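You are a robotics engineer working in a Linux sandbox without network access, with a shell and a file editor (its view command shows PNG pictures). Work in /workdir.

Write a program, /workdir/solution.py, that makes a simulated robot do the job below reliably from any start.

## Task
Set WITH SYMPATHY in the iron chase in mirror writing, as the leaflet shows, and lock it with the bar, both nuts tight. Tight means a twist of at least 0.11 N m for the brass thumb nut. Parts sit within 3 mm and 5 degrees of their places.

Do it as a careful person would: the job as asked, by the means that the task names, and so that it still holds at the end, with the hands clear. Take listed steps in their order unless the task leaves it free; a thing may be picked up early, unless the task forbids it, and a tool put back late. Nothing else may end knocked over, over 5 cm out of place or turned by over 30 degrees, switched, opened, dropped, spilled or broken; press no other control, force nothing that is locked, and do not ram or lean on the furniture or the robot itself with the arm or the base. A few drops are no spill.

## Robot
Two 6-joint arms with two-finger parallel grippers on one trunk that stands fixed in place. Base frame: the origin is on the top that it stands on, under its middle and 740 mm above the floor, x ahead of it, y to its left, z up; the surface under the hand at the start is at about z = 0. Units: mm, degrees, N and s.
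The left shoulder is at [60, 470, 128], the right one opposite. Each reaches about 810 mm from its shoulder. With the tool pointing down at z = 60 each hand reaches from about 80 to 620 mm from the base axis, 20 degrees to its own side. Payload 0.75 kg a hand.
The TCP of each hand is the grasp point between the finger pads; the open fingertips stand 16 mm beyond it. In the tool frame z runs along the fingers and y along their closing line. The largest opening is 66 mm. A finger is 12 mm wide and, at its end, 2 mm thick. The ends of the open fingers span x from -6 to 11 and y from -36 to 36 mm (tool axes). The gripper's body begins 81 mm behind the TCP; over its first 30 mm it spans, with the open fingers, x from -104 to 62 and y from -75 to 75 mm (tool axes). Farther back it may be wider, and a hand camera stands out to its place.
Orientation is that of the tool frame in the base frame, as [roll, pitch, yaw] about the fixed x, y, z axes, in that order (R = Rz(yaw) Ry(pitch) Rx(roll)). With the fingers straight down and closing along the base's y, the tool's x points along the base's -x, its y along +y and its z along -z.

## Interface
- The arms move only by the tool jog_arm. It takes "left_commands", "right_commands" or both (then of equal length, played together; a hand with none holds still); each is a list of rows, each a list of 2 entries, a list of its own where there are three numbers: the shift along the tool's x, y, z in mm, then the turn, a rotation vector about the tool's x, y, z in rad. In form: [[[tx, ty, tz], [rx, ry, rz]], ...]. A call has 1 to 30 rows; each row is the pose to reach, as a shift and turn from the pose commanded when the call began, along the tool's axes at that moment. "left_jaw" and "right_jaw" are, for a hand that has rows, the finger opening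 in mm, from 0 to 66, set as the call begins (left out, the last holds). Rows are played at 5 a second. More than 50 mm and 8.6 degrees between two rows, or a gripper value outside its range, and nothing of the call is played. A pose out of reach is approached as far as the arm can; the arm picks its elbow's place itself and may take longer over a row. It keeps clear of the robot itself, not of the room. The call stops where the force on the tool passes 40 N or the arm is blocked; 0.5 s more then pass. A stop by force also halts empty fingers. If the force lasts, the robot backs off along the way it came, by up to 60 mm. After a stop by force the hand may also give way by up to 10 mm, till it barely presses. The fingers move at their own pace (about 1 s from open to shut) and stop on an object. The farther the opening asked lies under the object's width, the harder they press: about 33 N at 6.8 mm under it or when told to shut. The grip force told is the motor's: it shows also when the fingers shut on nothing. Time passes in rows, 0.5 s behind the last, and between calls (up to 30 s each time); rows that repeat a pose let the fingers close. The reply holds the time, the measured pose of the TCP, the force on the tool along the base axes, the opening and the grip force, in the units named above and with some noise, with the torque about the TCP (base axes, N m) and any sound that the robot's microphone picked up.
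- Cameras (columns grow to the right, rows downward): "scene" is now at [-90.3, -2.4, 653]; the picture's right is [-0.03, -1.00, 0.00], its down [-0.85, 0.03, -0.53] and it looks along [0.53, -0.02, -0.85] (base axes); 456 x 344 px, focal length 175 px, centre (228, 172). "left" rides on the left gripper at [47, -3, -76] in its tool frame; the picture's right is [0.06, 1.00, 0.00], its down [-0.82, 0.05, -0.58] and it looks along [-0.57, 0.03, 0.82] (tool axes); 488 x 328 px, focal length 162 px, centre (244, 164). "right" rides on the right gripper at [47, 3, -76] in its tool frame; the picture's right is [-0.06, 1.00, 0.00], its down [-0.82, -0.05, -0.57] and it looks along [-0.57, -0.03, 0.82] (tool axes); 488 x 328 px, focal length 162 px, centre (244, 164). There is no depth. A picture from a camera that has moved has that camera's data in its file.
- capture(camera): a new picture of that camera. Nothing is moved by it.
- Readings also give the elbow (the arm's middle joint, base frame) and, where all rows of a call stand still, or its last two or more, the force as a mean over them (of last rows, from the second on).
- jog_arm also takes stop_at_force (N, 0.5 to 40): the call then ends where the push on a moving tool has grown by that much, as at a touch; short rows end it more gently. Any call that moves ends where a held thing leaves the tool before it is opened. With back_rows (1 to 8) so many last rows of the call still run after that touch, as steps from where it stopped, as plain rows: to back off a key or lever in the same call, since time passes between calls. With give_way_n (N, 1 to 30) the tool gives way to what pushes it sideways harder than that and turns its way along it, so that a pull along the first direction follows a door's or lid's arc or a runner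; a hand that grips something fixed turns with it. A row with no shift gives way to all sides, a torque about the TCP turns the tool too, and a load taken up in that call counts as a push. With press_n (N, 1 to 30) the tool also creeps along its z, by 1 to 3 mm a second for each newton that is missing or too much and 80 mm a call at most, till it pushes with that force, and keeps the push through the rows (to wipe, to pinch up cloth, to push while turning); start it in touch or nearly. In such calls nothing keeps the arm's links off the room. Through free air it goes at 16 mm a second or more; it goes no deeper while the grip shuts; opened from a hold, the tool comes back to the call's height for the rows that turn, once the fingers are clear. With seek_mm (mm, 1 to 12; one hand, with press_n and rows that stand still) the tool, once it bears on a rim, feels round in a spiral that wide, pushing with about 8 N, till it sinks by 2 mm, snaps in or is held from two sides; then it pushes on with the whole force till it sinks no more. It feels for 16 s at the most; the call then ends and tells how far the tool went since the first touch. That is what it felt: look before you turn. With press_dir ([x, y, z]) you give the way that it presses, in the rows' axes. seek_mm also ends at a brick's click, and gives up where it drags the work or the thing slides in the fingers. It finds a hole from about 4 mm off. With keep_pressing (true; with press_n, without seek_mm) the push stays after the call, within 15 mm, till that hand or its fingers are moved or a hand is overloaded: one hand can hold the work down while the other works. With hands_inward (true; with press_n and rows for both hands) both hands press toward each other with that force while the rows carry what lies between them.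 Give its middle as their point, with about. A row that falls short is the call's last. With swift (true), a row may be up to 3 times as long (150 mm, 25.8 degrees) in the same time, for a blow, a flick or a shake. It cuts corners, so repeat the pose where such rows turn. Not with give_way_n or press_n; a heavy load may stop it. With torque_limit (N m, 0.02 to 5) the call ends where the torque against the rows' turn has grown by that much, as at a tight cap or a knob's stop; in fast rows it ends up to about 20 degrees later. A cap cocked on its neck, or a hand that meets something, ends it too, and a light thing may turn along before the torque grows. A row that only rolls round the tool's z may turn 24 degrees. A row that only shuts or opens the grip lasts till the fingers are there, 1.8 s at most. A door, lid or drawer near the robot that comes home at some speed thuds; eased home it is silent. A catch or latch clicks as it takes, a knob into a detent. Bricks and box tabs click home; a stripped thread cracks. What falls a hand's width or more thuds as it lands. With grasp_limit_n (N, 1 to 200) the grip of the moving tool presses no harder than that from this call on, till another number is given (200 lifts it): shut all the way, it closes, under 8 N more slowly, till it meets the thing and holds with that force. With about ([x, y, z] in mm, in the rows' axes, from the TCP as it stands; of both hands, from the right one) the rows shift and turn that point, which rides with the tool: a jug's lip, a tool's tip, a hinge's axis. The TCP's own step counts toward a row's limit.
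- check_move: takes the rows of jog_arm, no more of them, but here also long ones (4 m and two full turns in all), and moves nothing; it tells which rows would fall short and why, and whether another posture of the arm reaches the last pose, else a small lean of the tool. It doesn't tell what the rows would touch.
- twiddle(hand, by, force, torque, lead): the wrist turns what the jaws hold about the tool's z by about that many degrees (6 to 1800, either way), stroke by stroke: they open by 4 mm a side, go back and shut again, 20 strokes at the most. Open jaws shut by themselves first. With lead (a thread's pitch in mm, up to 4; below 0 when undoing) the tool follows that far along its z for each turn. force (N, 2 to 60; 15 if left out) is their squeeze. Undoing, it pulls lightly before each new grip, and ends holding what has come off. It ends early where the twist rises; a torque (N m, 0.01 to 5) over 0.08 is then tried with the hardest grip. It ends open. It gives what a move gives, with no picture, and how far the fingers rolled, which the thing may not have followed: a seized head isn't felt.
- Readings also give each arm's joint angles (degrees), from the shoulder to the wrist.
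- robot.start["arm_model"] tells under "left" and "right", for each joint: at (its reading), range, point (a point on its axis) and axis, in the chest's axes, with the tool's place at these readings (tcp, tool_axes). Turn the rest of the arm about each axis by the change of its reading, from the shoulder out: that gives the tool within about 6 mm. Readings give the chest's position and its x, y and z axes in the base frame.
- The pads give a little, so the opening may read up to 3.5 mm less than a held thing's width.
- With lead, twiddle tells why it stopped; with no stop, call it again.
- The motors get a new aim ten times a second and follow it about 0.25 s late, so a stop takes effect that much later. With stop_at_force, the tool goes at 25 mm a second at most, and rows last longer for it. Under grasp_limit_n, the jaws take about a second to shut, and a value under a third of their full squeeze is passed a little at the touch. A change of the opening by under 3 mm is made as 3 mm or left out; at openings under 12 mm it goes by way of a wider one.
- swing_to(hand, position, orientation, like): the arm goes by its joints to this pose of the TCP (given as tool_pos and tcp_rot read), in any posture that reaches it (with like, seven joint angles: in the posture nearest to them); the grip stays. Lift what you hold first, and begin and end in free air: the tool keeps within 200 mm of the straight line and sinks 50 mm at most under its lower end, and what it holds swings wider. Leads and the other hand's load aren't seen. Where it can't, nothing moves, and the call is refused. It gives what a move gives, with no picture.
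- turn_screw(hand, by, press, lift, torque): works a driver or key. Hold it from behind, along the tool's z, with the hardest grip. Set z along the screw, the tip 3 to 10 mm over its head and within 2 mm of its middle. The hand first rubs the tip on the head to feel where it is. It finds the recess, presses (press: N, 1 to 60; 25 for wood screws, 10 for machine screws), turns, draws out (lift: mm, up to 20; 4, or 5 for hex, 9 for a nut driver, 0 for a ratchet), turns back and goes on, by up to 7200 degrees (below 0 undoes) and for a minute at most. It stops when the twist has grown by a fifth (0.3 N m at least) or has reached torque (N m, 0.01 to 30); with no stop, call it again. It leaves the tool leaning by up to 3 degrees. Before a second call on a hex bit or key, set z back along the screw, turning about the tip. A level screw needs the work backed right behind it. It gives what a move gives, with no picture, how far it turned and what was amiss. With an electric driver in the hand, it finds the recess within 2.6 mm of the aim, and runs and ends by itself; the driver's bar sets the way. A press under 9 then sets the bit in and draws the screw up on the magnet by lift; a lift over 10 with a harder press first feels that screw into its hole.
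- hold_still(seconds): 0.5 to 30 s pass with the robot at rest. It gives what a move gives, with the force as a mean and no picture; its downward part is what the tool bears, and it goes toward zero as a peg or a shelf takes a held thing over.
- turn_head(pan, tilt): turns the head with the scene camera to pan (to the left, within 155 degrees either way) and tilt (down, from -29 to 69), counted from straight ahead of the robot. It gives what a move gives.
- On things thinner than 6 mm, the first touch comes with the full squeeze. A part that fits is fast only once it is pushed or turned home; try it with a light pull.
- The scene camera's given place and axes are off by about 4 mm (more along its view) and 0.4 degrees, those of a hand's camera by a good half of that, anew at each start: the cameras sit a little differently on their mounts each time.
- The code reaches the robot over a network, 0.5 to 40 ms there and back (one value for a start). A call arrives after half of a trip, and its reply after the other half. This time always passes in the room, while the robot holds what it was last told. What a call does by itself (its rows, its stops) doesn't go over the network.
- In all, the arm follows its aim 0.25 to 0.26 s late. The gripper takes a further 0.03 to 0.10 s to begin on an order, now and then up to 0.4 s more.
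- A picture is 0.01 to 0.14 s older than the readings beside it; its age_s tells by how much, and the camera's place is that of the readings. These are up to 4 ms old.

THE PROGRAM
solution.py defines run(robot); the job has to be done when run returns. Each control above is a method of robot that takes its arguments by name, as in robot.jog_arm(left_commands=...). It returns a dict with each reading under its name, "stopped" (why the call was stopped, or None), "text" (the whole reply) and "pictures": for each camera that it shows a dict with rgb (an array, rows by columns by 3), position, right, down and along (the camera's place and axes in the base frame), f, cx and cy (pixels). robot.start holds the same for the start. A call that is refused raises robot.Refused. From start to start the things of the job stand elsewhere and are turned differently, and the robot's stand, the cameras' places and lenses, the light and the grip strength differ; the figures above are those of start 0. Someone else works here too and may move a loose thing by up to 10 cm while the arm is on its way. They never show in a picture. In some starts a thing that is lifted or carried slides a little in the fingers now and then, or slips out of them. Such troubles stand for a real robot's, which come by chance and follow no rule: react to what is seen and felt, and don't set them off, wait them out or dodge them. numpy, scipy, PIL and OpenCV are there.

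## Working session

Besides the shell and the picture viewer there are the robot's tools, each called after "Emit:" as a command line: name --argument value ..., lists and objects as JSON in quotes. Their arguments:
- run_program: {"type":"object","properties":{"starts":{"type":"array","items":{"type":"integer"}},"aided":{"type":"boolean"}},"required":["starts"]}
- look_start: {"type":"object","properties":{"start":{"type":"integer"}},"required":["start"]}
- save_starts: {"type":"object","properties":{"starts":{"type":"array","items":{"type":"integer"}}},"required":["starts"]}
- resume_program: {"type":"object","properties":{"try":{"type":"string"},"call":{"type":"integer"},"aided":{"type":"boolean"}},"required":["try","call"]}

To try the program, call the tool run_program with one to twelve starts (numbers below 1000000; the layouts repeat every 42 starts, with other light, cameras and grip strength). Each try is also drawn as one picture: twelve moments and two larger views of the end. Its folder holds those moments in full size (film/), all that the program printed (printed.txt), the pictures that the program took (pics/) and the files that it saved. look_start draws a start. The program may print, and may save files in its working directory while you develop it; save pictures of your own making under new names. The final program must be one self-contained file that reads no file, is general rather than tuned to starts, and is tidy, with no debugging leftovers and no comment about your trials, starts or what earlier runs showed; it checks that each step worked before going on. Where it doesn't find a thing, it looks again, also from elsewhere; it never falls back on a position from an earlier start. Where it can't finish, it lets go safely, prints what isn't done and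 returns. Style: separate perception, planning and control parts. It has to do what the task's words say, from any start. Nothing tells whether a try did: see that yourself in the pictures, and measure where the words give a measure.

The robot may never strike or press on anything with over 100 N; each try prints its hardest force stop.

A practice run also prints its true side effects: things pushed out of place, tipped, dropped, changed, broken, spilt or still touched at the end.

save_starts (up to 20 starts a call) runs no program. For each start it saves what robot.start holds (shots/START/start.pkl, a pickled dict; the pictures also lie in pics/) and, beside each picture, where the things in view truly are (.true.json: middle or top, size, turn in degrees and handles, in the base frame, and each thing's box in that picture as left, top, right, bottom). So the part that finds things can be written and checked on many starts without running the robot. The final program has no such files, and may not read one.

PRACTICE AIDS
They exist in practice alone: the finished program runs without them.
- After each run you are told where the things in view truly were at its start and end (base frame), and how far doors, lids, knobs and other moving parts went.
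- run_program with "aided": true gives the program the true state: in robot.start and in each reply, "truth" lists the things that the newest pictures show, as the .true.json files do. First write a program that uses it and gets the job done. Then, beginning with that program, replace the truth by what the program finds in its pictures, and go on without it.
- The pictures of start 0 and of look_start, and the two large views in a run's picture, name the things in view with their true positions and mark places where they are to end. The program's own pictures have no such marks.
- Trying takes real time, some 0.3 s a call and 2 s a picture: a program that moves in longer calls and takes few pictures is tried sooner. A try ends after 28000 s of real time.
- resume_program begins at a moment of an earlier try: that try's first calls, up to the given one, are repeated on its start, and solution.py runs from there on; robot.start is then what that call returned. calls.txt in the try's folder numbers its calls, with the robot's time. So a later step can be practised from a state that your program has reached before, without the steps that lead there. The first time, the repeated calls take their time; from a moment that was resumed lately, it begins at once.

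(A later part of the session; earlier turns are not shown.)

View /workdir/tmp/o.png

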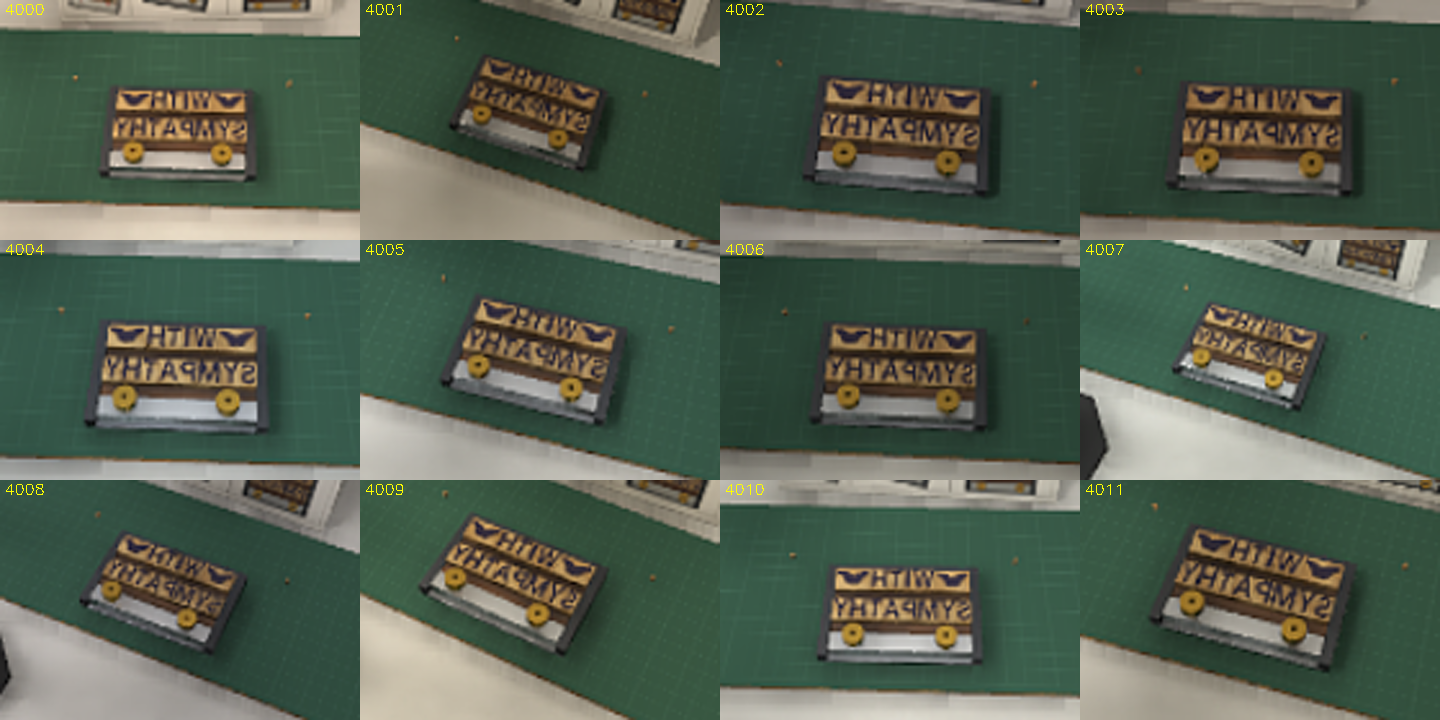

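```bash
cd /workdir && grep -v '#dev$' src/80_job.py | sed -n 1,400p
```

```text
class Scout:
    """Moves the hands about and keeps the bench's parts up to date from their pictures."""

    NEAR = np.array([[-225.0, -480.0], [205.0, 480.0]])
    WIDE = np.array([[-325.0, -560.0], [295.0, 560.0]])

    def __init__(self, robot):
        base = inverse(self._find_mat(robot))
        self.robot, self.bench = robot, Bench()
        self.arms = [Arm(robot, name, base) for name in ('left', 'right')]
        self.planner = Planner(self.bench, self.arms, base)

    @staticmethod
    def _find_mat(robot):
        mat = find_mat(robot.start['pictures']['scene'])
        for pan, tilt in itertools.product((0, 25, -25), (58, 45)):
            if mat is None:
                robot.turn_head(pan=pan, tilt=tilt)
                mat = find_mat(robot.capture(camera='scene')['pictures']['scene'])
        if mat is None:
            raise Trouble('the mat was not found')
        return mat

    def _go(self, arm, goal, **options):
        arm.resume_aim()
        if np.linalg.norm(goal[:3, 3] - arm.tool()[:3, 3]) > 150:
            arm.anchor = np.eye(4)
        load = load_points(arm.load.shape, arm.held) if arm.load else None
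        path = (self.planner.route(arm, arm.joints, goal, load, arm.load)
                or self.planner.route(arm, arm.joints, goal, load, arm.load, room=0.1))
        if path is None:
            raise Trouble(f'no free way for the {arm.name} arm')
        arm.parked = False
        arm.follow(path, 50 if arm.load else 70, rest=1, **options)

    def park(self, arm):
        if not arm.parked:
            self._go(arm, arm.calibration.tool(PARKED))
            arm.parked = True

    def travel(self, arm, goal, jaw=None):
        """Takes a hand to a pose through free air, with the other arm out of the way."""
        for other in self.arms:
            if other is not arm:
                self.park(other)
        self._go(arm, goal, **({} if jaw is None else {arm.name + '_jaw': jaw}))

    def back_off(self, arm):
        """Draws a hand out of the parts: an empty one along its fingers, a loaded one straight up."""
        arm.resume_aim()
        tool = arm.tool()
        if arm.load:
            rise = SAFE_HEIGHT - 12 - apply(tool @ arm.held, arm.load.shape.corners)[:, 2].min()
            if rise > 0:
                arm.reach(shift(z=min(rise, 15)) @ tool, 8, free=False)
                path = [joints for joints in arm.line(shift(z=rise) @ tool) if arm.chain.slack(joints) > 0]
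                arm.follow(path + [arm.solve(backed_off(tool))], 20, free=False)
        elif apply(tool, TIP)[2] < SAFE_HEIGHT:
            arm.reach(tool @ shift(z=-12), 7)
            arm.reach(backed_off(tool), rest=1)

    def observe(self, stations):
        """The views from these arms and tool poses."""
        views = []
        for arm in sorted(self.arms, key=lambda arm: arm.parked):
            goals = [tool for taker, tool in stations if taker is arm]
            while goals:
                goals.sort(key=lambda tool: -np.abs((arm.solve(tool) - arm.joints) * (3, 3, 3, 1, 1, 0.8)).max())
                try:
                    self.travel(arm, goals.pop(), 66)
                    views.append(arm.look())
                except Trouble:
                    self.back_off(arm)
        return views

    def calibrate(self):
        """Lets each arm learn its errors from the mat, starting at a corner, where no grid line can be mistaken."""
        views = []
        for arm, side in zip(self.arms, (1, -1)):
            for x, y, yaw, tilt in ((-20, 310, 45, 0), (30, 400, -60, -12), (-60, 330, -20, 12), (60, 270, 80, 0)):
                choices = [pose(tool_down(side * (yaw + more) * DEG, tilt * DEG), (x, side * y, 135))
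                           for more in (0, -30, 30, -60)]
                views += self.observe([(arm, tool) for tool in choices if self.planner.strain(arm, tool) < NEVER][:1])
        return views

    def survey(self, low, high, views=()):
        """Looks over the table between two corners, forgets the loose parts that are gone and adds new ones."""
        low, high = np.maximum(low, self.WIDE[0]), np.minimum(high, self.WIDE[1])
        points = lattice(*[np.linspace(a, b, int((b - a) / 35) + 2) for a, b in zip(low, high)], [20.0])
        count = 3 + int(np.prod(high - low) / 26000)
        stations = self.planner.viewpoints(points, UP, count, (120,), (-15, 0, 15, 30), 25 + count * 1.5, views)
        views = list(views) + self.observe(stations)
        if len(views) > count:
            views = [arm.calibration.locate(view.picture, view.opening, False)
                     for arm in self.arms for view in views if view.calibration is arm.calibration]
        for view in views_of(views, self.bench.chase.corners, 2) if self.bench.of(CHASE) else ():
            if np.linalg.norm(view.frame[:3, 3] - self.bench.chase.centre) < 240:
                self.check_chase(view)
        for part in self.bench.loose:
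            if (part.centre[:2] > low).all() and (part.centre[:2] < high).all():
                chosen = views_of(views, part.corners, 7)
                if not chosen or self.bench.fit(part, chosen).match < 0.5:
                    self.bench.parts.remove(part)
        self.bench.discover(views, low, high)
        for part in [part for part in self.bench.parts if not part.sure and not part.studies]:
            self.study(part)

    def take_stock(self):
        """Finds the leaflet, calibrates the arms and finds the parts; it looks again while the chase is missing."""
        for arm in self.arms:
            arm.swing(PARKED)
            self.park(arm)
        self.bench.leaflet = find_leaflet(self.robot.capture(camera='scene')['pictures']['scene'], self.planner.base)
        self.planner.fixtures.append(self.bench.leaflet)
        views = self.calibrate()
        for _ in range(3):
            self.survey(*self.NEAR, views)
            if self.bench.of(CHASE):
                return
            views = []
        raise Trouble('the chase was not found')

    def study(self, part):
        """Looks at a part from several sides and reads it anew; drops it from the bench if nothing is there."""
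        faces = np.vstack([np.eye(3), -np.eye(3)])
        normals = faces @ part.frame[:3, :3].T
        shown = normals[:, 2] > -0.5
        points = apply(part.frame, faces * part.shape.half)
        stations = self.planner.viewpoints(points[shown], normals[shown], 3, (80, 110), (-15, 0, 15, 30, 45), 25,
                                           part.views)
        views = part.views[-5:] + self.observe(stations)
        self.bench.parts.remove(part)
        found = [self.bench.refit(part.guess(), views)]
        if part.shape.name in BLOCKS:
            found = [self.bench.best_block(views, found[0].frame, part.shape.half),
                     self.bench.find_block(views, part.centre)]
        else:
            yaw = np.arctan2(-part.frame[0, 1], part.frame[1, 1])
            found.append(self.bench.find_other(part.shape, views, part.centre, yaw))
        best = max(filter(None, found), key=lambda other: other.gain, default=None)
        if best and best.match > 0.42 and self.bench.has_room(best):
            best.studies = part.studies + 1
            self.bench.parts.append(best)

    def search(self, shape, place):
        """Looks for a missing part in ever wider circles."""
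        count = len(self.bench.parts)
        for radius in (45, 135, 1000):
            radius += shape.half.max() - 15
            self.survey(place[:2] - radius, place[:2] + radius)
            if len(self.bench.parts) > count:
                return

    def lose(self, part, place):
        self.bench.parts.remove(part)
        self.search(part.shape, place)

    def confirm(self, part, view, read):
        """Checks in a close view that a part is still where it was, and that a block is the one it was taken for."""
        moved = self.bench.track(part, view)
        if moved is None:
            self.lose(part, part.centre)
        if moved is None or moved > 4:
            raise Trouble(f'the {part.shape.name} was not where it had been seen')
        if read and not self.bench.read_again(part):
            raise Trouble(f'the {part.shape.name} had been misread')
        if read and not part.sure and part.studies < 2:
            self.study(part)
            raise Trouble(f'the {part.shape.name} could not be read')

    def find_again(self, part, view, expected):
        """Measures a part that has just been put down or pushed; from more sides if one view leaves a doubt."""
        part.frame = expected
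        self.bench.refit(part, [view])
        leaning = part.shape.name in BLOCKS and lean(part.frame) > 6 * DEG
        if part.match < 0.55 or not part.flat and (leaning or not within(part, self.bench.chase)):
            count = len(self.bench.parts)
            self.study(part)
            if len(self.bench.parts) < count:
                self.search(part.shape, expected[:3, 3])
        elif part.shape.name in BLOCKS and not part.sure:
            self.bench.read_again(part)

    def check_chase(self, view):
        """Measures the chase in a view; False if it isn't where it was."""
        chase, solids = self.bench.chase, self.bench.around(self.bench.chase)
        fits = [fit_edges(chase.guess(), [view], solids, reaches, (give, give, 1e-3, 1e-5, 1e-5, give / 120))
                for give, reaches in ((0.15, (2, 1.5)), (2, (4, 2.5, 1.5)), (5, (12, 7, 4, 2.5, 1.5)))]
        best = fits[np.argmax([found.gain - doubt for found, doubt in zip(fits, (0, 5, 10))])]
        if best.match > 0.4:
            self.bench.move(chase, best.frame)
        return best.match > 0.4

    def view_chase(self, seen):
        """Adds views of the inside of the chase to those seen; it is searched for if they don't show it."""
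        for _ in range(3):
            points = apply(self.bench.chase.frame, lattice((-45, -10, 15, 45), (-75, -25, 25, 75), [15]))
            views = self.observe(self.planner.viewpoints(points, UP, 3, (90, 120), (-15, 0, 15, 30), 30, seen))
            if sum(map(self.check_chase, views)) > len(views) / 2:
                return seen + views
            self.find_chase()
        raise Trouble('the chase was not found again')

    def find_chase(self):
        """Finds the chase after it has been moved, with what is set in it."""
        old = self.bench.chase
        filling = [part for part in self.bench.parts if part.set]
        self.bench.parts = [part for part in self.bench.parts if part not in filling + [old]]
        self.survey(old.centre[:2] - 220, old.centre[:2] + 220)
        new = (self.bench.of(CHASE) or [old])[0]
        self.bench.parts = [part for part in self.bench.parts if not within(part, new)] + filling + [old]
        self.bench.move(old, new.frame)


class Setter:
    """Picks the parts and sets them in the chase."""

    def __init__(self, scout):
        self.scout, self.bench, self.planner = scout, scout.bench, scout.planner
        self.filled, self.started, self.in_doubt, self.rolls = [None] * len(SLOTS), {}, False, 0

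    def offset(self, part, index):
        """A part's shift and turn from its place, in the chase's axes."""
        frame = inverse(self.bench.chase.frame) @ part.frame
        steps = [difference(frame @ turned, SLOTS[index].frame) for turned in symmetries(part.shape)]
        return min(steps, key=lambda step: abs(step[5])) * (1, 1, 1, 1, 1, part.shape is not NUT)

    def strays(self, part, index):
        """The least and the most that a part's corners are off their places, along the chase's axes."""
        step, corners = self.offset(part, index), part.shape.corners @ SLOTS[index].frame[:3, :3].T
        shifts = step[:3] + corners @ turn(step[3:]).T - corners
        return shifts.min(0), shifts.max(0)

    def is_placed(self, part, index):
        """Whether a part lies so near its place that what follows will bring it home."""
        (low, high), (least, most) = self.strays(part, index), {
            NUT: ((-3, -3, -3), (3, 3, 9)), BAR: ((-2.5, -2.5, -4), (2.5, 2.5, 3)),
            STRIP: ((-40, -9, -5), (5, 9, 5))}.get(part.shape, ((-4, -3, -4), (3, 7, 2.5)))
        return (low > least).all() and (high < most).all()

    def is_packed(self, strip, index):
        return self.is_placed(strip, index) and self.strays(strip, index)[0][0] > -1.2

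    def mark_set(self, part, index):
        self.filled[index], part.set = part, True
        self.in_doubt |= index + 1 < len(SLOTS) and SLOTS[index + 1].shape is BAR

    def enclose(self, arm, goal):
        """Brings open fingers round a part."""
        arm.reach(goal @ shift(z=-22))
        arm.settle(goal @ shift(z=-22), 1.2, 3, 3)
        arm.creep(goal)
        if (inverse(arm.tool()) @ goal)[2, 3] > 6 or arm.settle(goal, 0.9, 1, 5) > 2.5:
            raise Trouble('the fingers did not get round a part')

    def take(self, move):
        """Checks that the part is as expected, grips it and lifts it."""
        part, (_, arm, grasp, opening) = move.part, move.pick
        self.scout.travel(arm, backed_off(part.frame @ grasp.entry), opening)
        self.scout.confirm(part, arm.look(), move.rest is None and part.shape.name in BLOCKS)
        self.enclose(arm, part.frame @ grasp.entry)
        arm.set_jaw(0)
        if not -4.5 < arm.opening - grasp.width < 1.5 + 12 * abs(grasp.roll):
            arm.set_jaw(opening)
            raise Trouble(f'the grip on the {part.shape.name} failed')
        if part.shape is STRIP and (arm.opening < STRIP_NARROW) != (grasp.width < 13) and self.rolls < 8:
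            self.rolls += 1
            part.frame = part.frame @ pose(ry(np.pi / 2))
            arm.set_jaw(opening)
            raise Trouble('the strip lies on another face than it seemed to')
        held = inverse(arm.tool()) @ part.frame
        held = nudged(held, np.r_[0, -held[1, 3], 0, np.cross(held[:3, :3] @ grasp.hold[:3, 1], (0, 1, 0))])
        arm.load, arm.held, part.views = part, held, []
        self.scout.back_off(arm)

    def check_load(self, arm):
        """Measures in a new picture how the part sits in the fingers. Returns the view."""
        view, part = arm.look(), arm.load
        tool = arm.tool()
        tries = [fit_edges(part.guess(), [view], [], (4, 2.5, 1.5), (1, 0.3, 1.2, 0.01, 0.1, 0.015), tool[:3, :3])]
        for x, z, pitch in lattice((0, -4, 4), (0, 5), (0, -0.25, 0.25)) if tries[0].match < 0.62 else ():
            slip = np.array([x, 0, z, 0, pitch * (part.shape.half.max() < 30), 0])
            start = Part(part.shape, tool @ nudged(arm.held, slip))
            tries.append(fit_edges(start, [view], [], (7, 4, 2.5, 1.5), (3, 0.3, 3, 0.01, 0.2, 0.015), tool[:3, :3]))
        best = max(tries, key=lambda found: found.gain + 3 * (found is tries[0]))
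        if best.match < 0.4:
            raise Trouble(f'the {part.shape.name} is not seen in the fingers')
        part.frame, arm.held = best.frame, inverse(tool) @ best.frame
        return view

    def let_go(self, arm, aside=()):
        part = arm.load
        part.frame, part.flat = arm.tool() @ arm.held, False
        arm.load = None
        arm.set_jaw(arm.opening + release_room(part.shape))
        if len(aside):
            arm.reach(shift(*aside) @ arm.tool(), 4, free=False)
        self.scout.back_off(arm)

    def check_rest(self, arm, part, expected):
        view = arm.look()
        if within(part, self.bench.chase):
            self.scout.check_chase(view)
        self.scout.find_again(part, view, expected)

    def lay_down(self, arm, target, rest):
        """Lays the load on the mat. A long part that is to roll over is stood on its edge and pushed on by a finger."""
        part, rolls = arm.load, arm.load.shape in (STRIP, BAR) and lean(target) > 30 * DEG
        self.scout.travel(arm, shift(z=55) @ target @ inverse(arm.held))
        with contextlib.suppress(Trouble):
            self.check_load(arm)
        goal = shift(z=-4 if rolls else 1) @ target @ inverse(arm.held)
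        if not self.planner.is_clear(shift(z=6) @ goal, arm.opening, part):
            raise Trouble(f'the {part.shape.name} has turned in the fingers')
        arm.reach(shift(z=14) @ goal)
        with contextlib.suppress(Trouble):
            arm.creep(goal)
        if arm.miss(goal) > 10:
            raise Trouble(f'the {part.shape.name} could not be laid down')
        self.let_go(arm, 2 * (rest - target)[:2, 3] if rolls else ())
        self.check_rest(arm, part, rest)

    def _tool(self, arm, target, x, y, z, roll=0.0):
        """The tool's pose that has the load so far from a target, in the chase's axes."""
        return self.bench.chase.frame @ nudged(target, np.array([x, y, z, roll, 0, 0])) @ inverse(arm.held)

    def _aim(self, arm):
        if not self.scout.check_chase(self.check_load(arm)):
            raise Trouble('the chase is not where it was')

    def _bring(self, arm, target, *offset, limit=6.0):
        """Creeps with the load to an offset from a target, within a limit. Returns the offset that it has got to."""
        goal = self._tool(arm, target, *offset)
        arm.creep(goal, 4)
        if arm.miss(goal, 3) > limit:
            raise Trouble(f'the {arm.load.shape.name} met something on its way')
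        return difference(inverse(self.bench.chase.frame) @ arm.tool() @ arm.held, target)[:3]

    def set_block(self, arm, index, target):
        """Lowers a block beside its place, slides it against the back and its neighbour, and eases off.

        The narrow I would topple under the push along the row, so the next block slides it home."""
        neighbour = index > 0 and SLOTS[index - 1].shape is not STRIP
        gap = max(self.strays(self.filled[index - 1], index - 1)[1][1], 0) if neighbour else 0
        self.scout.travel(arm, self._tool(arm, target, -4, gap + 4, 45))
        self._aim(arm)
        arm.reach(self._tool(arm, target, -4, gap + 4, 28), 12)
        if SLOTS[index].spare < 10:
            self._close_row(arm, target, gap)
        else:
            self._bring(arm, target, -4, gap + 4, 1.5, limit=3)
            self._bring(arm, target, 1.2, gap + 3, 1.2)
            if arm.load.shape is not BLOCKS['I']:
                y = self._bring(arm, target, 1.2, -2.2, 1.5)[1]
                self._bring(arm, target, 1.2, y + 0.8, 1.5)
        self.let_go(arm)

    def _close_row(self, arm, target, gap):
        """Packs a row with its last block held above the chase's wall, then lowers that along its neighbour.

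        The push deflects the arm across the row, which is made up for so that the block misses the back wall."""
        for ease in (-0.6, 0.4, -1.3, 1):
            self._bring(arm, target, -3.5, gap + 3, 16, limit=3.5)
            x, y, _ = self._bring(arm, target, -3.5, -2, 15.5)
            x = min(-3.5, -7 - x)
            if self._bring(arm, target, x, y + ease, 5.5, limit=NEVER)[2] < 10.2:
                self._bring(arm, target, -3.5, y + 0.6, 1.5, limit=7)
                if self._bring(arm, target, 1.2, y + 0.6, 1.5, limit=NEVER)[0] < -3:
                    self._bring(arm, target, 5, y + 0.6, 2.5, limit=NEVER)
                return
            self._bring(arm, target, -3.5, y + 1, 27, limit=NEVER)
            self._aim(arm)
        raise Trouble(f'the {arm.load.shape.name} does not fit in its row')

    def set_strip(self, arm, index, target):
        """Dips one end of a strip in, touches the wall with it, and lays the strip a finger's room from the type."""
        back = min(SLOTS[index].spare - 1.3, 15)
        entry = -back + 2.5 * (back < 15)
        self.scout.travel(arm, self._tool(arm, target, entry, 6, 45))
        self._aim(arm)
        arm.reach(self._tool(arm, target, entry, 6, 32, DIP), 12)
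        for side in (1, -1):
            for x, z in ((entry, 18.5), (-back, 17), (-back, 12)):
                self._bring(arm, target, x, side * 6, z, side * DIP)
            reached = NEVER
            for y in (-0.3, -2.6, -4.9, -7):
                before = reached
                reached = side * self._bring(arm, target, -back, side * y, 12, side * DIP, limit=NEVER)[1]
                if before - reached < 1.2:
                    break
            if self._bring(arm, target, -back, side * (reached + 0.4), 3, limit=NEVER)[2] < 8:
                return self.let_go(arm)
        raise Trouble('the strip does not go down')

    def push_strip(self, part, index):
        """Pushes a strip that lies in the chase up to the type, which packs the row."""
        choice = self.planner.push(SLOTS[index])
        if choice is None:
```

```bash
cd /workdir && grep -v '#dev$' src/80_job.py | sed -n 401,800p
```

```text
            raise Trouble('the strip is out of reach')
        arm, tool = choice[0], inverse(self.bench.chase.frame) @ choice[1]
        self.scout.travel(arm, backed_off(self.bench.chase.frame @ shift(-15) @ tool), PUSH_OPENING)
        earlier = part.views[-1:]
        self.check_rest(arm, part, part.frame)
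        if self.offset(part, index)[0] < -3.5:
            self.bench.prop_up(part, earlier + part.views)
        if part not in self.bench.parts or not self.is_placed(part, index):
            raise Trouble('the strip does not lie flat in the chase')
        chase, behind = self.bench.chase.frame, self.offset(part, index)[0] - 7
        arm.reach(chase @ shift(behind, 0, 16) @ tool)
        for ahead in (behind, 5.5, -5):
            arm.creep(chase @ shift(ahead) @ tool)
        self.scout.back_off(arm)
        self.check_rest(arm, part, chase @ SLOTS[index].frame)
        if part in self.bench.parts and self.is_packed(part, index):
            self.mark_set(part, index)

    def _peck(self, arm, target, aside, above, holes):
        """Lowers the load onto the studs' tops, harder if it seems to give. True if they have gone into its holes."""
        feet = np.array([(0, y, -arm.load.shape.half[2]) for y in holes])
        for push in (5, 8):
            arm.creep(self._tool(arm, target, *aside, above - push), 2)
            self._aim(arm)
            depth = STUD_TOP - apply(inverse(self.bench.chase.frame) @ arm.load.frame, feet)[:, 2].max()
            if not 1.6 < depth < 3:
                break
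        return depth > 2.6

    def thread_on(self, arm, target, holes):
        """Brings the load's holes over the studs and lowers it a little, again and again till they are in."""
        above = STUD_TOP - target[2, 3] + arm.load.shape.half[2]
        self.scout.travel(arm, self._tool(arm, target, 0, 0, above + 22))
        self._aim(arm)
        for attempt in range(14):
            aside = rz(2.4 * attempt)[:2, 0] * 0.6 * max(attempt - 1, 0) ** 0.5
            arm.reach(self._tool(arm, target, *aside, above + 4), 6)
            self._aim(arm)
            arm.settle(self._tool(arm, target, *aside, above + 3), 0.45, 1.5)
            if self._peck(arm, target, aside, above, holes):
                return
        raise Trouble(f'the {arm.load.shape.name} would not go on')

    def set_bar(self, arm, target):
        """Threads the bar on the studs, dips one end in, touches the wall with it and lowers the other."""
        self.thread_on(arm, target, (-STUD_Y, STUD_Y))
        for side in (1, -1, 1, -1):
            for x, y, z in ((0, 2, 18), (0, 2, 12.5), (-0.5, -3.3, 12.5)):
                self._bring(arm, target, x, side * y, z, side * DIP, limit=NEVER)
            if self._bring(arm, target, -0.5, side * -2.2, 6, limit=NEVER)[2] < 10:
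                return self.let_go(arm)
        raise Trouble('the bar does not go down')

    def set_nut(self, arm, index, target):
        self.thread_on(arm, target, (0,))
        nut, arm.load = arm.load, None
        nut.set, self.started[index] = True, [nut, 0.0]
        self.turn_nut(arm, index)

    def resume_nut(self, nut, index):
        """Takes hold again of a nut that was left on its stud."""
        nut.set, self.started[index] = True, self.started.get(index, [nut, 0.0])
        choice = self.planner.easiest([self._hold_nut(index, yaw) for yaw in np.arange(0, 360, 30) * DEG])
        if choice is None:
            raise Trouble('the nut is out of reach')
        arm, tool = choice[0], inverse(nut.frame) @ choice[1]
        self.scout.travel(arm, backed_off(nut.frame @ tool), NUT_OPENING + 5)
        height = self._nut_height(arm, index)
        self.started[index][1] = max(self.started[index][1], (THREAD - height + 1.5) * 2 * np.pi)
        self.enclose(arm, nut.frame @ tool)
        self._grip_nut(arm)
        self.turn_nut(arm, index)

    def _nut_height(self, arm, index):
        """How far a started nut is seen to be above the bar. One that isn't on its stud is looked for."""
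        view, nut = arm.look(), self.started[index][0]
        self.scout.check_chase(view)
        seen = fit_edges(nut.guess(), [view], self.bench.around(nut), (5, 3, 2, 1.5), (0.3, 0.3, 4, 1e-4, 1e-4, 1e-4))
        if seen.match < 0.45:
            del self.started[index]
            self.scout.lose(nut, nut.centre)
            raise Trouble('the nut is not on its stud')
        return self.offset(seen, index)[2]

    def _grip_nut(self, arm):
        arm.set_jaw(0)
        if arm.opening < 23:
            arm.set_jaw(NUT_OPENING)
            raise Trouble('the grip on the nut failed')

    def _hold_nut(self, index, yaw):
        """The tool's pose on a started nut, which has sunk by the thread's pitch of 1 mm for each turn."""
        nut, turned = self.started[index]
        nut.frame = self.bench.chase.frame @ shift(z=max(THREAD - turned / (2 * np.pi), 0)) @ SLOTS[index].frame
        return nut.frame @ pose(rz(yaw)) @ NUT_HOLD

    def _swivel(self, arm, index, angle, **options):
        """Takes the hand clockwise round a nut's axis. Returns the last pose aimed at."""
        start = heading(inverse(self._hold_nut(index, 0) @ inverse(NUT_HOLD)) @ arm.tool() @ inverse(NUT_HOLD))
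        yaws = np.linspace(start, start - angle, 2 + int(abs(angle) / (15 * DEG)))
        tools = [self._hold_nut(index, yaw) for yaw in yaws[1:]]
        arm.follow([arm.solve(tool) for tool in tools], 70, free=False, **options)
        return tools[-1]

    def _stroke(self, arm, index, end):
        """Turns a gripped nut till the wrist's roll is at an end, by small steps near the bar. True if it is tight."""
        twists = [0.0]
        while arm.joints[5] < end - 3 * DEG:
            start, free_run = arm.joints[5], THREAD * 2 * np.pi - self.started[index][1]
            angle = min(end - start, max(free_run, (4 if twists[-1] > 0.05 else 10) * DEG))
            self._swivel(arm, index, angle, **({'torque_limit': 0.15} if angle > 20 * DEG else {}))
            self.started[index][1] += arm.joints[5] - start
            twists.append(arm.twist())
            if twists[-1] > 0.24 or max(twists[:-3], default=0) > max(0.13, max(twists[-3:]) - 0.01):
                return True
        return False

    def turn_nut(self, arm, index):
        """Screws down the nut between the fingers, stroke by stroke."""
        low, high = arm.roll_range()
        try:
            while not self._stroke(arm, index, high):
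                if self.started[index][1] > 10 * 2 * np.pi:
                    raise Trouble('the nut does not get tight')
                arm.set_jaw(NUT_OPENING)
                goal = self._swivel(arm, index, low - arm.joints[5])
                arm.settle(goal, 1.2, 1.5, 3)
                self._grip_nut(arm)
        finally:
            arm.set_jaw(NUT_OPENING)
        self.scout.back_off(arm)
        if self._nut_height(arm, index) < 4:
            self.mark_set(self.started[index][0], index)

    def strangers(self, index):
        """The loose parts that lie in or on the chase, save one that is in the place to be filled next."""
        return [part for part in self.bench.loose if within(part, self.bench.chase)
                and not (part.shape is SLOTS[index].shape and self.is_placed(part, index))]

    def fill(self, index):
        """Does the next step toward having a slot filled. What doesn't belong in the chase is taken out first."""
        slot, strangers = SLOTS[index], self.strangers(index)
        if index in self.started:
            return self.resume_nut(self.started[index][0], index)
        loose = [part for part in self.bench.loose if part.shape is slot.shape]
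        for part in loose:
            if self.is_placed(part, index):
                return {STRIP: self.push_strip, NUT: self.resume_nut}.get(slot.shape, self.mark_set)(part, index)
        others = [part for part in strangers if part not in loose or self.in_doubt]
        clearing = next(filter(None, map(self.planner.relay, others)), None)
        parts = [part for part in loose if part in strangers] or [part for part in loose if part.sure] or loose
        if clearing or set(others) - set(loose):
            self.carry(clearing, index, others[0])
        elif parts:
            goals = [self.bench.chase.frame @ slot.frame @ turned for turned in symmetries(slot.shape)]
            self.carry(self.planner.next_move(parts, goals), index, parts[0])
        else:
            self.look_for(slot.shape, index)

    def carry(self, move, index, wanted=None):
        """Makes a move. Without one, the part that is wanted may not lie as it is thought to."""
        if move is None:
            if wanted:
                self.scout.study(wanted)
            raise Trouble('no way was found to grip a part')
        part, arm, entry = move.part, move.pick.arm, move.part.frame @ move.pick.grasp.entry
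        target = inverse(self.bench.chase.frame) @ move.target
        try:
            self.take(move)
            if move.rest is not None:
                return self.lay_down(arm, move.target, move.rest)
            if part.shape is NUT:
                return self.set_nut(arm, index, target)
            if part.shape is BAR:
                self.set_bar(arm, target)
            elif part.shape is STRIP:
                self.set_strip(arm, index, target)
            else:
                self.set_block(arm, index, target)
            place = self.bench.chase.frame @ target
            self.check_rest(arm, part, shift(*(part.centre - place[:3, 3])[:2]) @ place)
            self.in_doubt |= not self.is_placed(part, index)
        except Trouble:
            self.planner.failures.append((arm, entry))
            if arm.load:
                self.in_doubt |= move.rest is None
                self.put_back(arm)
            raise

    def put_back(self, arm):
        """After trouble, lays what a hand still holds on the mat, or looks for what it has lost."""
        part = arm.load
        for _ in range(3):
            with contextlib.suppress(Trouble):
                arm.set_jaw(0)
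                if arm.opening < 5:
                    break
                self.scout.back_off(arm)
                move = self.planner.unload(arm)
                if move:
                    self.lay_down(arm, move.target, move.rest)
            if not arm.load:
                return
        place = arm.tool()[:3, 3]
        self.empty_hand(arm)
        self.scout.lose(part, place)

    def empty_hand(self, arm):
        """Lowers what a hand may hold straight down, lets go of it and backs off."""
        if arm.load and arm.opening > 5:
            bottom = apply(arm.tool() @ arm.held, arm.load.shape.corners)[:, 2].min()
            with contextlib.suppress(Trouble):
                arm.creep(shift(z=self.bench.level(arm.tool()[:3, 3]) - bottom) @ arm.tool())
        if arm.load:
            arm.load = None
            arm.set_jaw(arm.opening + 10)
        self.scout.back_off(arm)

    def look_for(self, shape, index):
        """Looks closer at the parts that may have been misread, turns them up, or else looks everywhere."""
        doubtful = [part for part in self.bench.loose if part.shape.colour == shape.colour == WOOD
                    and (not part.sure or len(self.bench.of(part.shape)) > NEEDED[part.shape])]
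        doubtful.sort(key=lambda part: (part.studies, abs(part.shape.half[0] - shape.half[0])))
        face_down = [part for part in doubtful if not part.sure and part.studies < 6 and part.match > 0.55
                     and lean(part.frame) > 45 * DEG and np.abs(part.shape.half - shape.half).max() < 2.5]
        if doubtful and doubtful[0].studies < 2:
            self.scout.study(doubtful[0])
        elif face_down:
            face_down[0].studies += 1
            self.carry(self.planner.relay(face_down[0]), index)
        else:
            self.scout.survey(*self.scout.WIDE)

    def is_home(self, index, views):
        """Whether the views show a set part in its place. A strip or the bar is held there by what follows it."""
        part = self.filled[index]
        if part.shape in (STRIP, BAR) and self.filled[index + 1]:
            return True
        seen, views = part.guess(), views_of(views, part.corners, 4)
        self.bench.parts[self.bench.parts.index(part)] = seen
        self.bench.refit(seen, views)
        legible = legibility(seen, views, self.bench.around(seen)) if part.shape.name in BLOCKS else 1
        self.bench.parts[self.bench.parts.index(seen)] = part
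        lies_right = self.is_packed if part.shape is STRIP else self.is_placed
        home = seen.match > 0.42 and legible > 0.3 and lies_right(seen, index)
        part.frame = seen.frame if home or seen.match > 0.6 else part.frame
        return home

    def faults(self):
        """Looks the chase over, twice if need be. Returns the filled slots whose parts aren't right."""
        views, faults = [], [index for index, part in enumerate(self.filled) if part]
        for _ in range(2):
            views = self.scout.view_chase(views)
            faults = [index for index in faults if not self.is_home(index, views)]
            if not faults:
                break
        return faults

    def mend(self):
        """While no nut is on, takes a part that isn't right, and all that was set after it, for loose again.

        Parts that have been lost sight of are looked for in the chase, where they would be in the way."""
        self.in_doubt, faults = False, self.faults()
        if faults and not self.started:
            undone = list(filter(None, self.filled[faults[0]:]))
            self.filled[faults[0]:] = [None] * (len(SLOTS) - faults[0])
            for part in undone:
                part.set = False
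            self.scout.study(undone[0])
        if len(self.bench.parts) <= len(SLOTS):
            corners = self.bench.chase.corners[:, :2]
            self.scout.survey(corners.min(0), corners.max(0))

    def work(self):
        """Fills the slots in their order; the chase is looked over before it is locked and when things go wrong."""
        steps = collections.Counter()
        while None in self.filled:
            index = self.filled.index(None)
            steps[index] += 1
            if steps[index] > 40:
                raise Trouble(f'the {SLOTS[index].shape.name} could not be set')
            try:
                if self.in_doubt and not self.strangers(index) or steps[index] % 8 == 0:
                    self.mend()
                else:
                    self.fill(index)
            except Trouble:
                self.empty_hands()

    def empty_hands(self):
        for arm in self.scout.arms:
            with contextlib.suppress(Trouble):
                self.empty_hand(arm)

    def stand_clear(self):
        """Lets go of everything and parks the arms."""
        self.empty_hands()
        for arm in self.scout.arms:
            with contextlib.suppress(Trouble):
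                self.scout.park(arm)


def run(robot):
    try:
        setter = Setter(Scout(robot))
    except Trouble as trouble:
        print(f'Nothing is set: {trouble}.')
        return
    try:
        setter.scout.take_stock()
        setter.work()
        undone = setter.faults()
    except Exception as error:
        print(f'Stopped: {error}.')
        undone = [index for index, part in enumerate(setter.filled) if not part]
    setter.stand_clear()
    print('Not in place: ' + ', '.join(SLOTS[index].shape.name for index in undone) if undone else 'Set and locked.')
```

```bash
cd /workdir && grep -v '#dev$' src/70_arm.py; grep -n '#' solution.py | head -40; sed -n 1,5p solution.py
```

```text
# ======================================================================================================
# Control
# ======================================================================================================

LEVERS = np.array([25.0, 25.0, 55.0])
DIP = 3 * DEG
# A strip looks square, but its sides are 13 and 14 mm apart. A grip that reads less than this is across the 13.
STRIP_NARROW = 12.35


class Trouble(Exception):
    """A step didn't go as planned."""


class Arm:
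    """Moves one arm to true poses, allowing for its calibration and its joints' sag and friction."""

    def __init__(self, robot, name, base):
        self.robot, self.name = robot, name
        start, picture = robot.start, robot.start['pictures'][name]
        self.chain = Chain(start['arm_model'][name], start['chest position'])
        self.calibration = Calibration(self.chain, base, inverse(self.chain.start) @ reported_pose(picture),
                                       (picture['f'], picture['cx'], picture['cy']))
        self.joints, self.bias, self.anchor = PARKED, np.zeros(6), np.eye(4)
        self._read(start)
        self.aim, self.in_step, self.parked = self.joints, False, False
        self.load = self.held = None

    def tool_at(self, joints):
        return self.anchor @ self.calibration.tool(joints)

    def tool(self):
        return self.tool_at(self.joints)

    def solve(self, tool):
        return self.calibration.joints(inverse(self.anchor) @ tool)

    def _read(self, reply):
        rotation = Rotation.from_euler('xyz', reply[self.name + '_tcp_rot'], degrees=True).as_matrix()
        joints = self.chain.solve(pose(rotation, reply[self.name + '_tool_pos']))
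        self.joints = self.joints if np.isnan(joints).any() else joints
        self.opening, self.reply = reply[self.name + '_opening'], reply

    def _lag(self, joints, direction):
        """Where the joints come to rest, counted from their aim, after moving in these directions."""
        load = np.sin(joints[1])
        sag = np.array([0, 0.6 + 0.65 * load, 0.52, 0, -0.04, 0])
        friction = np.array([0.13, 0.44 + 0.47 * load, 0.38, 0.13, 0.19, 0.18])
        return (sag - direction * friction) * DEG + self.bias

    def swing(self, posture):
        """Goes to a posture by the joints, which works from a stretched arm too. A refusal leaves the arm as it is."""
        aim = posture - self._lag(posture, 0)
        frame = self.chain.forward(aim)
        angles = Rotation.from_matrix(frame[:3, :3]).as_euler('xyz', degrees=True)
        with contextlib.suppress(self.robot.Refused):
            self._read(self.robot.swing_to(hand=self.name, position=frame[:3, 3].tolist(), orientation=angles.tolist(),
                                           like=self.reply[self.name + '_joint angles']))
            self.aim, self.in_step = aim, True

    def resume_aim(self):
        """After a stop the commanded pose isn't known; this sets it anew where the arm stands."""
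        if not self.in_step:
            self.swing(self.joints)

    def _rows(self, aims):
        """The rows for these aims; their turns run on past half a circle."""
        origin, rows, last = inverse(self.chain.forward(self.aim)), [], np.zeros(3)
        for aim in aims:
            step = origin @ self.chain.forward(aim)
            vector = turn_vector(step[:3, :3])
            last = min(vector, vector - 2 * np.pi * unit(vector), key=lambda choice: np.linalg.norm(choice - last))
            rows.append([step[:3, 3].tolist(), last.tolist()])
        return {self.name + '_commands': rows}

    def permits(self, path):
        """Asks the robot whether the hand stays well clear of its own arm on a path that folds that arm."""
        path = np.array(path)
        if folding(path).max() < 142 * DEG:
            return True
        some = path[np.unique(np.linspace(0, len(path) - 1, 29).round().astype(int))]
        some[:, 2] += 1.2 * DEG
        try:
            return "the robot's body" not in self.robot.check_move(**self._rows(some))['text']
        except self.robot.Refused:
            return True

    def play(self, aims, **options):
        """Plays a list of joint aims as rows."""
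        for first in range(0, len(aims), 30):
            batch = aims[first:first + 30]
            try:
                self._read(self.robot.jog_arm(**self._rows(batch), **options))
            except self.robot.Refused as refusal:
                raise Trouble(f'a move of the {self.name} arm was refused: {refusal}')
            self.aim = batch[-1]
            if self.reply['stopped'] or 'out of reach' in self.reply['text']:
                self.aim, self.in_step = self.joints, False
                raise Trouble(f"the {self.name} arm was stopped: {self.reply['stopped'] or 'out of reach'}")

    def follow(self, path, step=70.0, free=True, rest=0, **options):
        """Goes through the postures of a path, at most step mm a row, starting and ending gently."""
        if self.chain.slack(np.array(path)).min() < -6 * DEG:
            raise Trouble(f'the {self.name} arm cannot reach that far')
        corners = [self.joints] + list(path)
        dense = np.vstack([np.linspace(a, b, 10, endpoint=False) for a, b in zip(corners, corners[1:])] + [corners[-1]])
        frames = [self.chain.forward(joints) for joints in dense]
        gaps = np.array([difference(b, a) for a, b in zip(frames, frames[1:])])
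        lengths = np.maximum(np.linalg.norm(gaps[:, :3], axis=1), 230 * np.linalg.norm(gaps[:, 3:], axis=1))
        along = np.r_[0, np.cumsum(lengths + 1e-6)]
        count = int(np.ceil(along[-1] / step + 0.8))
        speeds = np.minimum(1, np.minimum(np.arange(1, count + 1) * 0.6, np.arange(count, 0, -1) * 0.4))
        marks = np.cumsum(speeds) / speeds.sum() * along[-1]
        postures = np.array([np.interp(marks, along, column) for column in dense.T]).T
        direction, aims = np.zeros(6), []
        for before, after in zip([self.joints] + list(postures), postures):
            direction = np.clip(direction + (after - before) / (0.08 * DEG), -1, 1)
            aims.append(after - self._lag(after, direction))
        self.play(aims + aims[-1:] * rest, swift=step > 22, **options)
        if free:
            moved = np.abs(direction) > 0.9
            self.bias += 0.3 * moved * np.clip(self.joints - postures[-1], -0.5 * DEG, 0.5 * DEG)

    def line(self, target):
        """The postures along the straight way from the tool's pose to a target."""
        start = self.tool()
        gap = difference(target, start)
        count = 1 + int(max(np.linalg.norm(gap[:3]) / 15, np.linalg.norm(gap[3:]) / (8 * DEG)))
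        return [self.solve(nudged(start, gap * i / count)) for i in range(1, count + 1)]

    def reach(self, target, step=20.0, **options):
        self.follow(self.line(target), step, **options)

    def creep(self, target, step=5.0):
        """A slow straight move that may end in touch with something."""
        self.reach(target, step, free=False, stop_at_force=22)

    def miss(self, target, give=0.0, joints=None):
        """How far the tool is from a pose; heights within give count as right."""
        gap = difference(target, self.tool_at(self.joints if joints is None else joints))
        return max(np.hypot(np.linalg.norm(gap[:2]), max(abs(gap[2]) - give, 0)), np.linalg.norm(gap[3:] * LEVERS))

    def _correction(self, target, tolerance, give):
        """A posture near enough to a pose, if it can be by moving the wrist alone, whose joints are the finest."""
        tool, weights = self.tool(), np.r_[1, 1, 1 / (1 + give / tolerance), LEVERS]
        slopes = np.array([difference(self.tool_at(self.joints + 1e-4 * axis), tool) for axis in np.eye(6)])
        slopes *= weights / 1e-4
        for coarse in ([], [0], [2], [1], [0, 2], [0, 1], [0, 1, 2]):
            goal, used = self.joints.copy(), coarse + [3, 4, 5]
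            goal[used] += np.linalg.lstsq(slopes[used].T, difference(target, tool) * weights, rcond=None)[0]
            if self.miss(target, 0.8 * give, goal) < 0.7 * tolerance:
                break
        return goal

    def settle(self, target, tolerance, give=0.5, tries=6):
        """Closes in on a near pose: joints that are well off are made to slip, the others to creep."""
        for _ in range(tries):
            if self.miss(target, give) < tolerance:
                break
            goal = self._correction(target, tolerance, give)
            push = np.clip((goal - self.joints) / (0.1 * DEG), -1, 1)
            kick, rest = goal - self._lag(goal, push), goal - self._lag(goal, 0)
            self.play([(self.aim + kick) / 2, kick, kick, (kick + rest) / 2, rest, rest])
            self.bias += 0.3 * (np.abs(push) == 1) * np.clip(self.joints - goal, -0.3 * DEG, 0.3 * DEG)
        return self.miss(target, give)

    def set_jaw(self, width):
        """Moves the fingers while the joints are aimed so that they neither press nor slip."""
        self.resume_aim()
        rest = self.joints - self._lag(self.joints, 0)
        self.play([(self.aim + rest) / 2, rest])
        self.play([rest] * 2, **{self.name + '_jaw': float(np.clip(width, 0, 66))})

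    def roll_range(self):
        """How far the wrist can roll each way where it stands."""
        ends = []
        for limit in (-165 * DEG, 165 * DEG):
            paths = [np.linspace(self.joints, np.r_[self.joints[:5], angle], 20)
                     for angle in np.linspace(limit, self.joints[5], 10)]
            ends.append(next(filter(self.permits, paths), paths[-1])[-1, 5])
        return ends

    def twist(self):
        """The torque on the wrist's roll in N m, from how far that joint trails its aim, less its friction."""
        return 0.145 * ((self.aim[5] - self.joints[5]) / DEG - 0.4)

    def look(self):
        """Takes a hand picture; where the mat places it, that also corrects the tool's pose nearby."""
        picture = self.robot.capture(camera=self.name)['pictures'][self.name]
        view = self.calibration.locate(picture, self.opening, self.load is None)
        self.joints = view.joints
        self.anchor = view.frame @ inverse(self.calibration.tool(view.joints) @ self.calibration.mount)
        if self.load:
            self.load.frame = self.tool() @ self.held
        return view
21:# ======================================================================================================
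22:# Shapes
23:# ======================================================================================================
106:# Sizes are those of the outlines in a picture; the rounded edges make the wood a little larger than that.
112:# The mirrored glyphs as x, y pairs, clockwise, holes counter-clockwise; of a symmetric one the right half.
129:# The chase's x axis points to its closed wall; heights count from its middle.
248:# The posture in which an arm waits: waist, shoulder, elbow, forearm roll, wrist pitch and wrist roll.
251:# A finger's outline as the hand camera sees it, in tool axes; y counts from the half opening.
376:# ======================================================================================================
377:# Perception: cameras and the mat
378:# ======================================================================================================
716:# ======================================================================================================
717:# Perception: the parts
718:# ======================================================================================================
853:    # Each face's corners, in the order in which they run round it as seen from outside.
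1217:# ======================================================================================================
1218:# Planning
1219:# ======================================================================================================
1617:# ======================================================================================================
1618:# Control
1619:# ======================================================================================================
1623:# A strip looks square, but its sides are 13 and 14 mm apart. A grip that reads less than this is across the 13.
"""Sets WITH SYMPATHY in the iron chase in mirror writing and locks it with the bar and both nuts.

All places are in the mat's frame: origin on the table under the mat's middle, x away from the robot,
z up; lengths in mm, angles in rad. The file has four parts: shapes, perception, planning and control.
"""
```

```bash
cd /workdir && grep -n '#dev$' src/*.py | cut -c1-200; grep -h -i -E 'twist|tight' runs/049_start3044/dev.txt | tail -12
```

```text
src/30_camera.py:337:        count = len(self.sightings)  #dev
src/30_camera.py:339:        view.located = not np.allclose(view.frame, self._camera(view.joints)[0]) or count < len(self.sightings)  #dev
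src/40_parts.py:369:        say('    prop', f'{max(f.gain for f in fits[:3]):.0f} {max(f.gain for f in fits[3:]):.0f}')  #dev
src/40_parts.py:377:        self.last = found  #dev
src/40_parts.py:391:        say('    read', same, desc(found))  #dev
src/40_parts.py:454:        say('     stances', *[f'{part.gain:.0f}' for part in found])  #dev
src/40_parts.py:501:                say('   seed', shape and shape.name, place, f'{fits[index]:.2f}', part and desc(part), part and self.has_room(part))  #dev
src/70_arm.py:165:            before = self.joints  #dev
src/70_arm.py:168:            rep(self, f'      settle {(goal - before) / DEG} {(self.joints - before) / DEG}', target)  #dev
src/70_arm.py:199:        self.robot.note('view', hand=self.name, frame=view.frame, lens=view.lens, located=view.located, kind=KIND[0], mount=self.calibration.mount, opening=self.opening)  #dev
src/80_job.py:74:                    say('  view', arm.name, arm.tool()[:3, 3], views[-1].located, len(arm.calibration.sightings), difference(arm.tool(), arm.calibration.tool(arm.joints)) * DD)  #dev
src/80_job.py:76:                    say('  view failed', sys.exc_info()[1])  #dev
src/80_job.py:111:        say('bench', *['\n    ' + desc(part) for part in self.bench.parts])  #dev
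src/80_job.py:120:        say('leaflet', self.bench.leaflet[0][1, 3] - self.bench.leaflet[1][1], self.bench.leaflet[0][1, 3] + self.bench.leaflet[1][1])  #dev
src/80_job.py:138:        say('study', desc(part))  #dev
src/80_job.py:148:        say('   ->', *[other and desc(other) for other in found])  #dev
src/80_job.py:155:        say('search', shape.name, place)  #dev
src/80_job.py:170:        say('    pick', moved, desc(self.bench.last))  #dev
src/80_job.py:185:        say('    rest', desc(part), difference(part.frame, expected) * DD)  #dev
src/80_job.py:201:        say('    chase', view.located, fits.index(best), *[f'{f.gain:.0f}' for f in fits], f'm{best.match:.2f}', best.centre[:2], f'{heading(best.frame) / DEG:.2f}')  #dev
src/80_job.py:257:        say('HOME', index, part.shape.name, self.offset(part, index) * DD, 't', max(arm.reply['clock'] for arm in self.scout.arms), f'cpu {time.process_time():.0f}')  #dev
src/80_job.py:266:        rep(arm, '    at', goal)  #dev
src/80_job.py:274:        KIND[0] = 'pick'  #dev
src/80_job.py:278:        rep(arm, '    shut', part.frame @ grasp.entry)  #dev
src/80_job.py:294:        KIND[0] = 'held'  #dev
src/80_job.py:303:        say('    held', f'm{best.match:.2f} n{best.support:.0f}', tries.index(best), difference(inverse(tool) @ best.frame, arm.held) * DD, arm.opening)  #dev
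src/80_job.py:319:        KIND[0] = 'rest'  #dev
src/80_job.py:337:        rep(arm, '    down', goal)  #dev
src/80_job.py:355:        rep(arm, '    bring' + str(np.round(offset[:3], 1)), goal)  #dev
src/80_job.py:433:            rep(arm, '    push', chase @ tool)  #dev
src/80_job.py:444:            rep(arm, '    peck', self._tool(arm, target, *aside, above))  #dev
src/80_job.py:447:            say('    holes', (apply(inverse(self.bench.chase.frame) @ arm.load.frame, feet) - (STUD_X, 0, STUD_TOP)).ravel())  #dev
src/80_job.py:462:            rep(arm, '    over', self._tool(arm, target, *aside, above + 3))  #dev
src/80_job.py:502:        say('    nut', seen.match, self.offset(seen, index) * DD)  #dev
src/80_job.py:538:            rep(arm, f'      turn {self.started[index][1] / DEG:.0f} tw {twists[-1]:.2f} {arm.reply[arm.name + "_torque"][2]}', arm.tool())  #dev
src/80_job.py:546:        say('    range', low / DEG, high / DEG, arm.joints / DEG)  #dev
src/80_job.py:553:                rep(arm, '    back', goal)  #dev
src/80_job.py:556:                rep(arm, '    shut', goal)  #dev
src/80_job.py:595:        say(f'move {index} {desc(part)} {arm.name} cost {move.cost:.1f} open {move.pick.opening} tilt {lean(entry @ pose(ry(np.pi))) / DEG:.0f} roll {move.pick.grasp.roll / DEG:.0f}'
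src/80_job.py:613:            say('trouble', sys.exc_info()[1])  #dev
src/80_job.py:674:        say('    home', index, desc(seen), f'l{legible:.2f}', *self.strays(seen, index))  #dev
src/80_job.py:695:        say('mend', faults)  #dev
src/80_job.py:709:        for k in range(START[0]): self.filled[k] = False  #dev
src/80_job.py:712:            self.scout.arms[0].robot.note('state', state=snap(self))  #dev
src/80_job.py:713:            if index >= STOP[0]: return  #dev
src/80_job.py:723:                say('TROUBLE', sys.exc_info()[1])  #dev
src/80_job.py:740:    robot = Logged(robot)  #dev
src/80_job.py:751:        say(traceback.format_exc())  #dev
```

```bash
cd /workdir && python3 - <<'EOF'
import glob,re
for d in sorted(glob.glob('runs/049_start*')):
    L=open(d+'/dev.txt').read().splitlines()
    out=[];cur=[]
    for l in L:
        m=re.match(r'\s+turn (\d+) tw (\S+) (\S+)',l)
        if m: cur.append((int(m[1]),float(m[2]),float(m[3])))
        if l.startswith('HOME 17') or l.startswith('HOME 18'):
            free=[c[2] for c in cur if c[0]<1900]
            k=max(cur[-6:],key=lambda c:c[1])
            out.append(f'turned {cur[-1][0]} tw {k[1]:.2f} torque {k[2]:+.2f} (free-run {sum(free)/max(len(free),1):+.2f})');cur=[]
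    print(d[-4:],' | '.join(out))
EOF
python3 --version
```

```text
3034 turned 2178 tw 0.25 torque +0.26 (free-run +0.03) | turned 2193 tw 0.29 torque +0.36 (free-run +0.03)
3036 turned 2196 tw 0.17 torque +0.23 (free-run +0.04) | turned 2181 tw 0.27 torque +0.31 (free-run +0.04)
3044 turned 2187 tw 0.26 torque +0.32 (free-run +0.02) | turned 2186 tw 0.28 torque +0.34 (free-run +0.01)
3045 turned 2179 tw 0.27 torque +0.33 (free-run +0.02) | turned 2177 tw 0.29 torque +0.31 (free-run -0.00)
3046 turned 2188 tw 0.25 torque +0.27 (free-run -0.01) | turned 2189 tw 0.20 torque +0.20 (free-run -0.00)
3047 turned 2183 tw 0.25 torque +0.32 (free-run +0.03) | turned 2198 tw 0.23 torque +0.16 (free-run +0.02)
3048 turned 2186 tw 0.30 torque +0.34 (free-run +0.01) | turned 2179 tw 0.15 torque +0.10 (free-run +0.04)
3049 turned 2179 tw 0.25 torque +0.26 (free-run +0.03) | turned 2190 tw 0.24 torque +0.25 (free-run +0.02)
3050 turned 2188 tw 0.14 torque +0.19 (free-run +0.04) | turned 2183 tw 0.27 torque +0.32 (free-run +0.02)
3051 turned 2196 tw 0.28 torque +0.28 (free-run +0.02) | turned 2181 tw 0.27 torque +0.23 (free-run +0.01)
3052 turned 2178 tw 0.28 torque +0.29 (free-run +0.02) | turned 2186 tw 0.17 torque +0.19 (free-run +0.01)
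3053 turned 2188 tw 0.30 torque +0.36 (free-run +0.05) | turned 2200 tw 0.29 torque +0.33 (free-run +0.02)
Python 3.13.15
```

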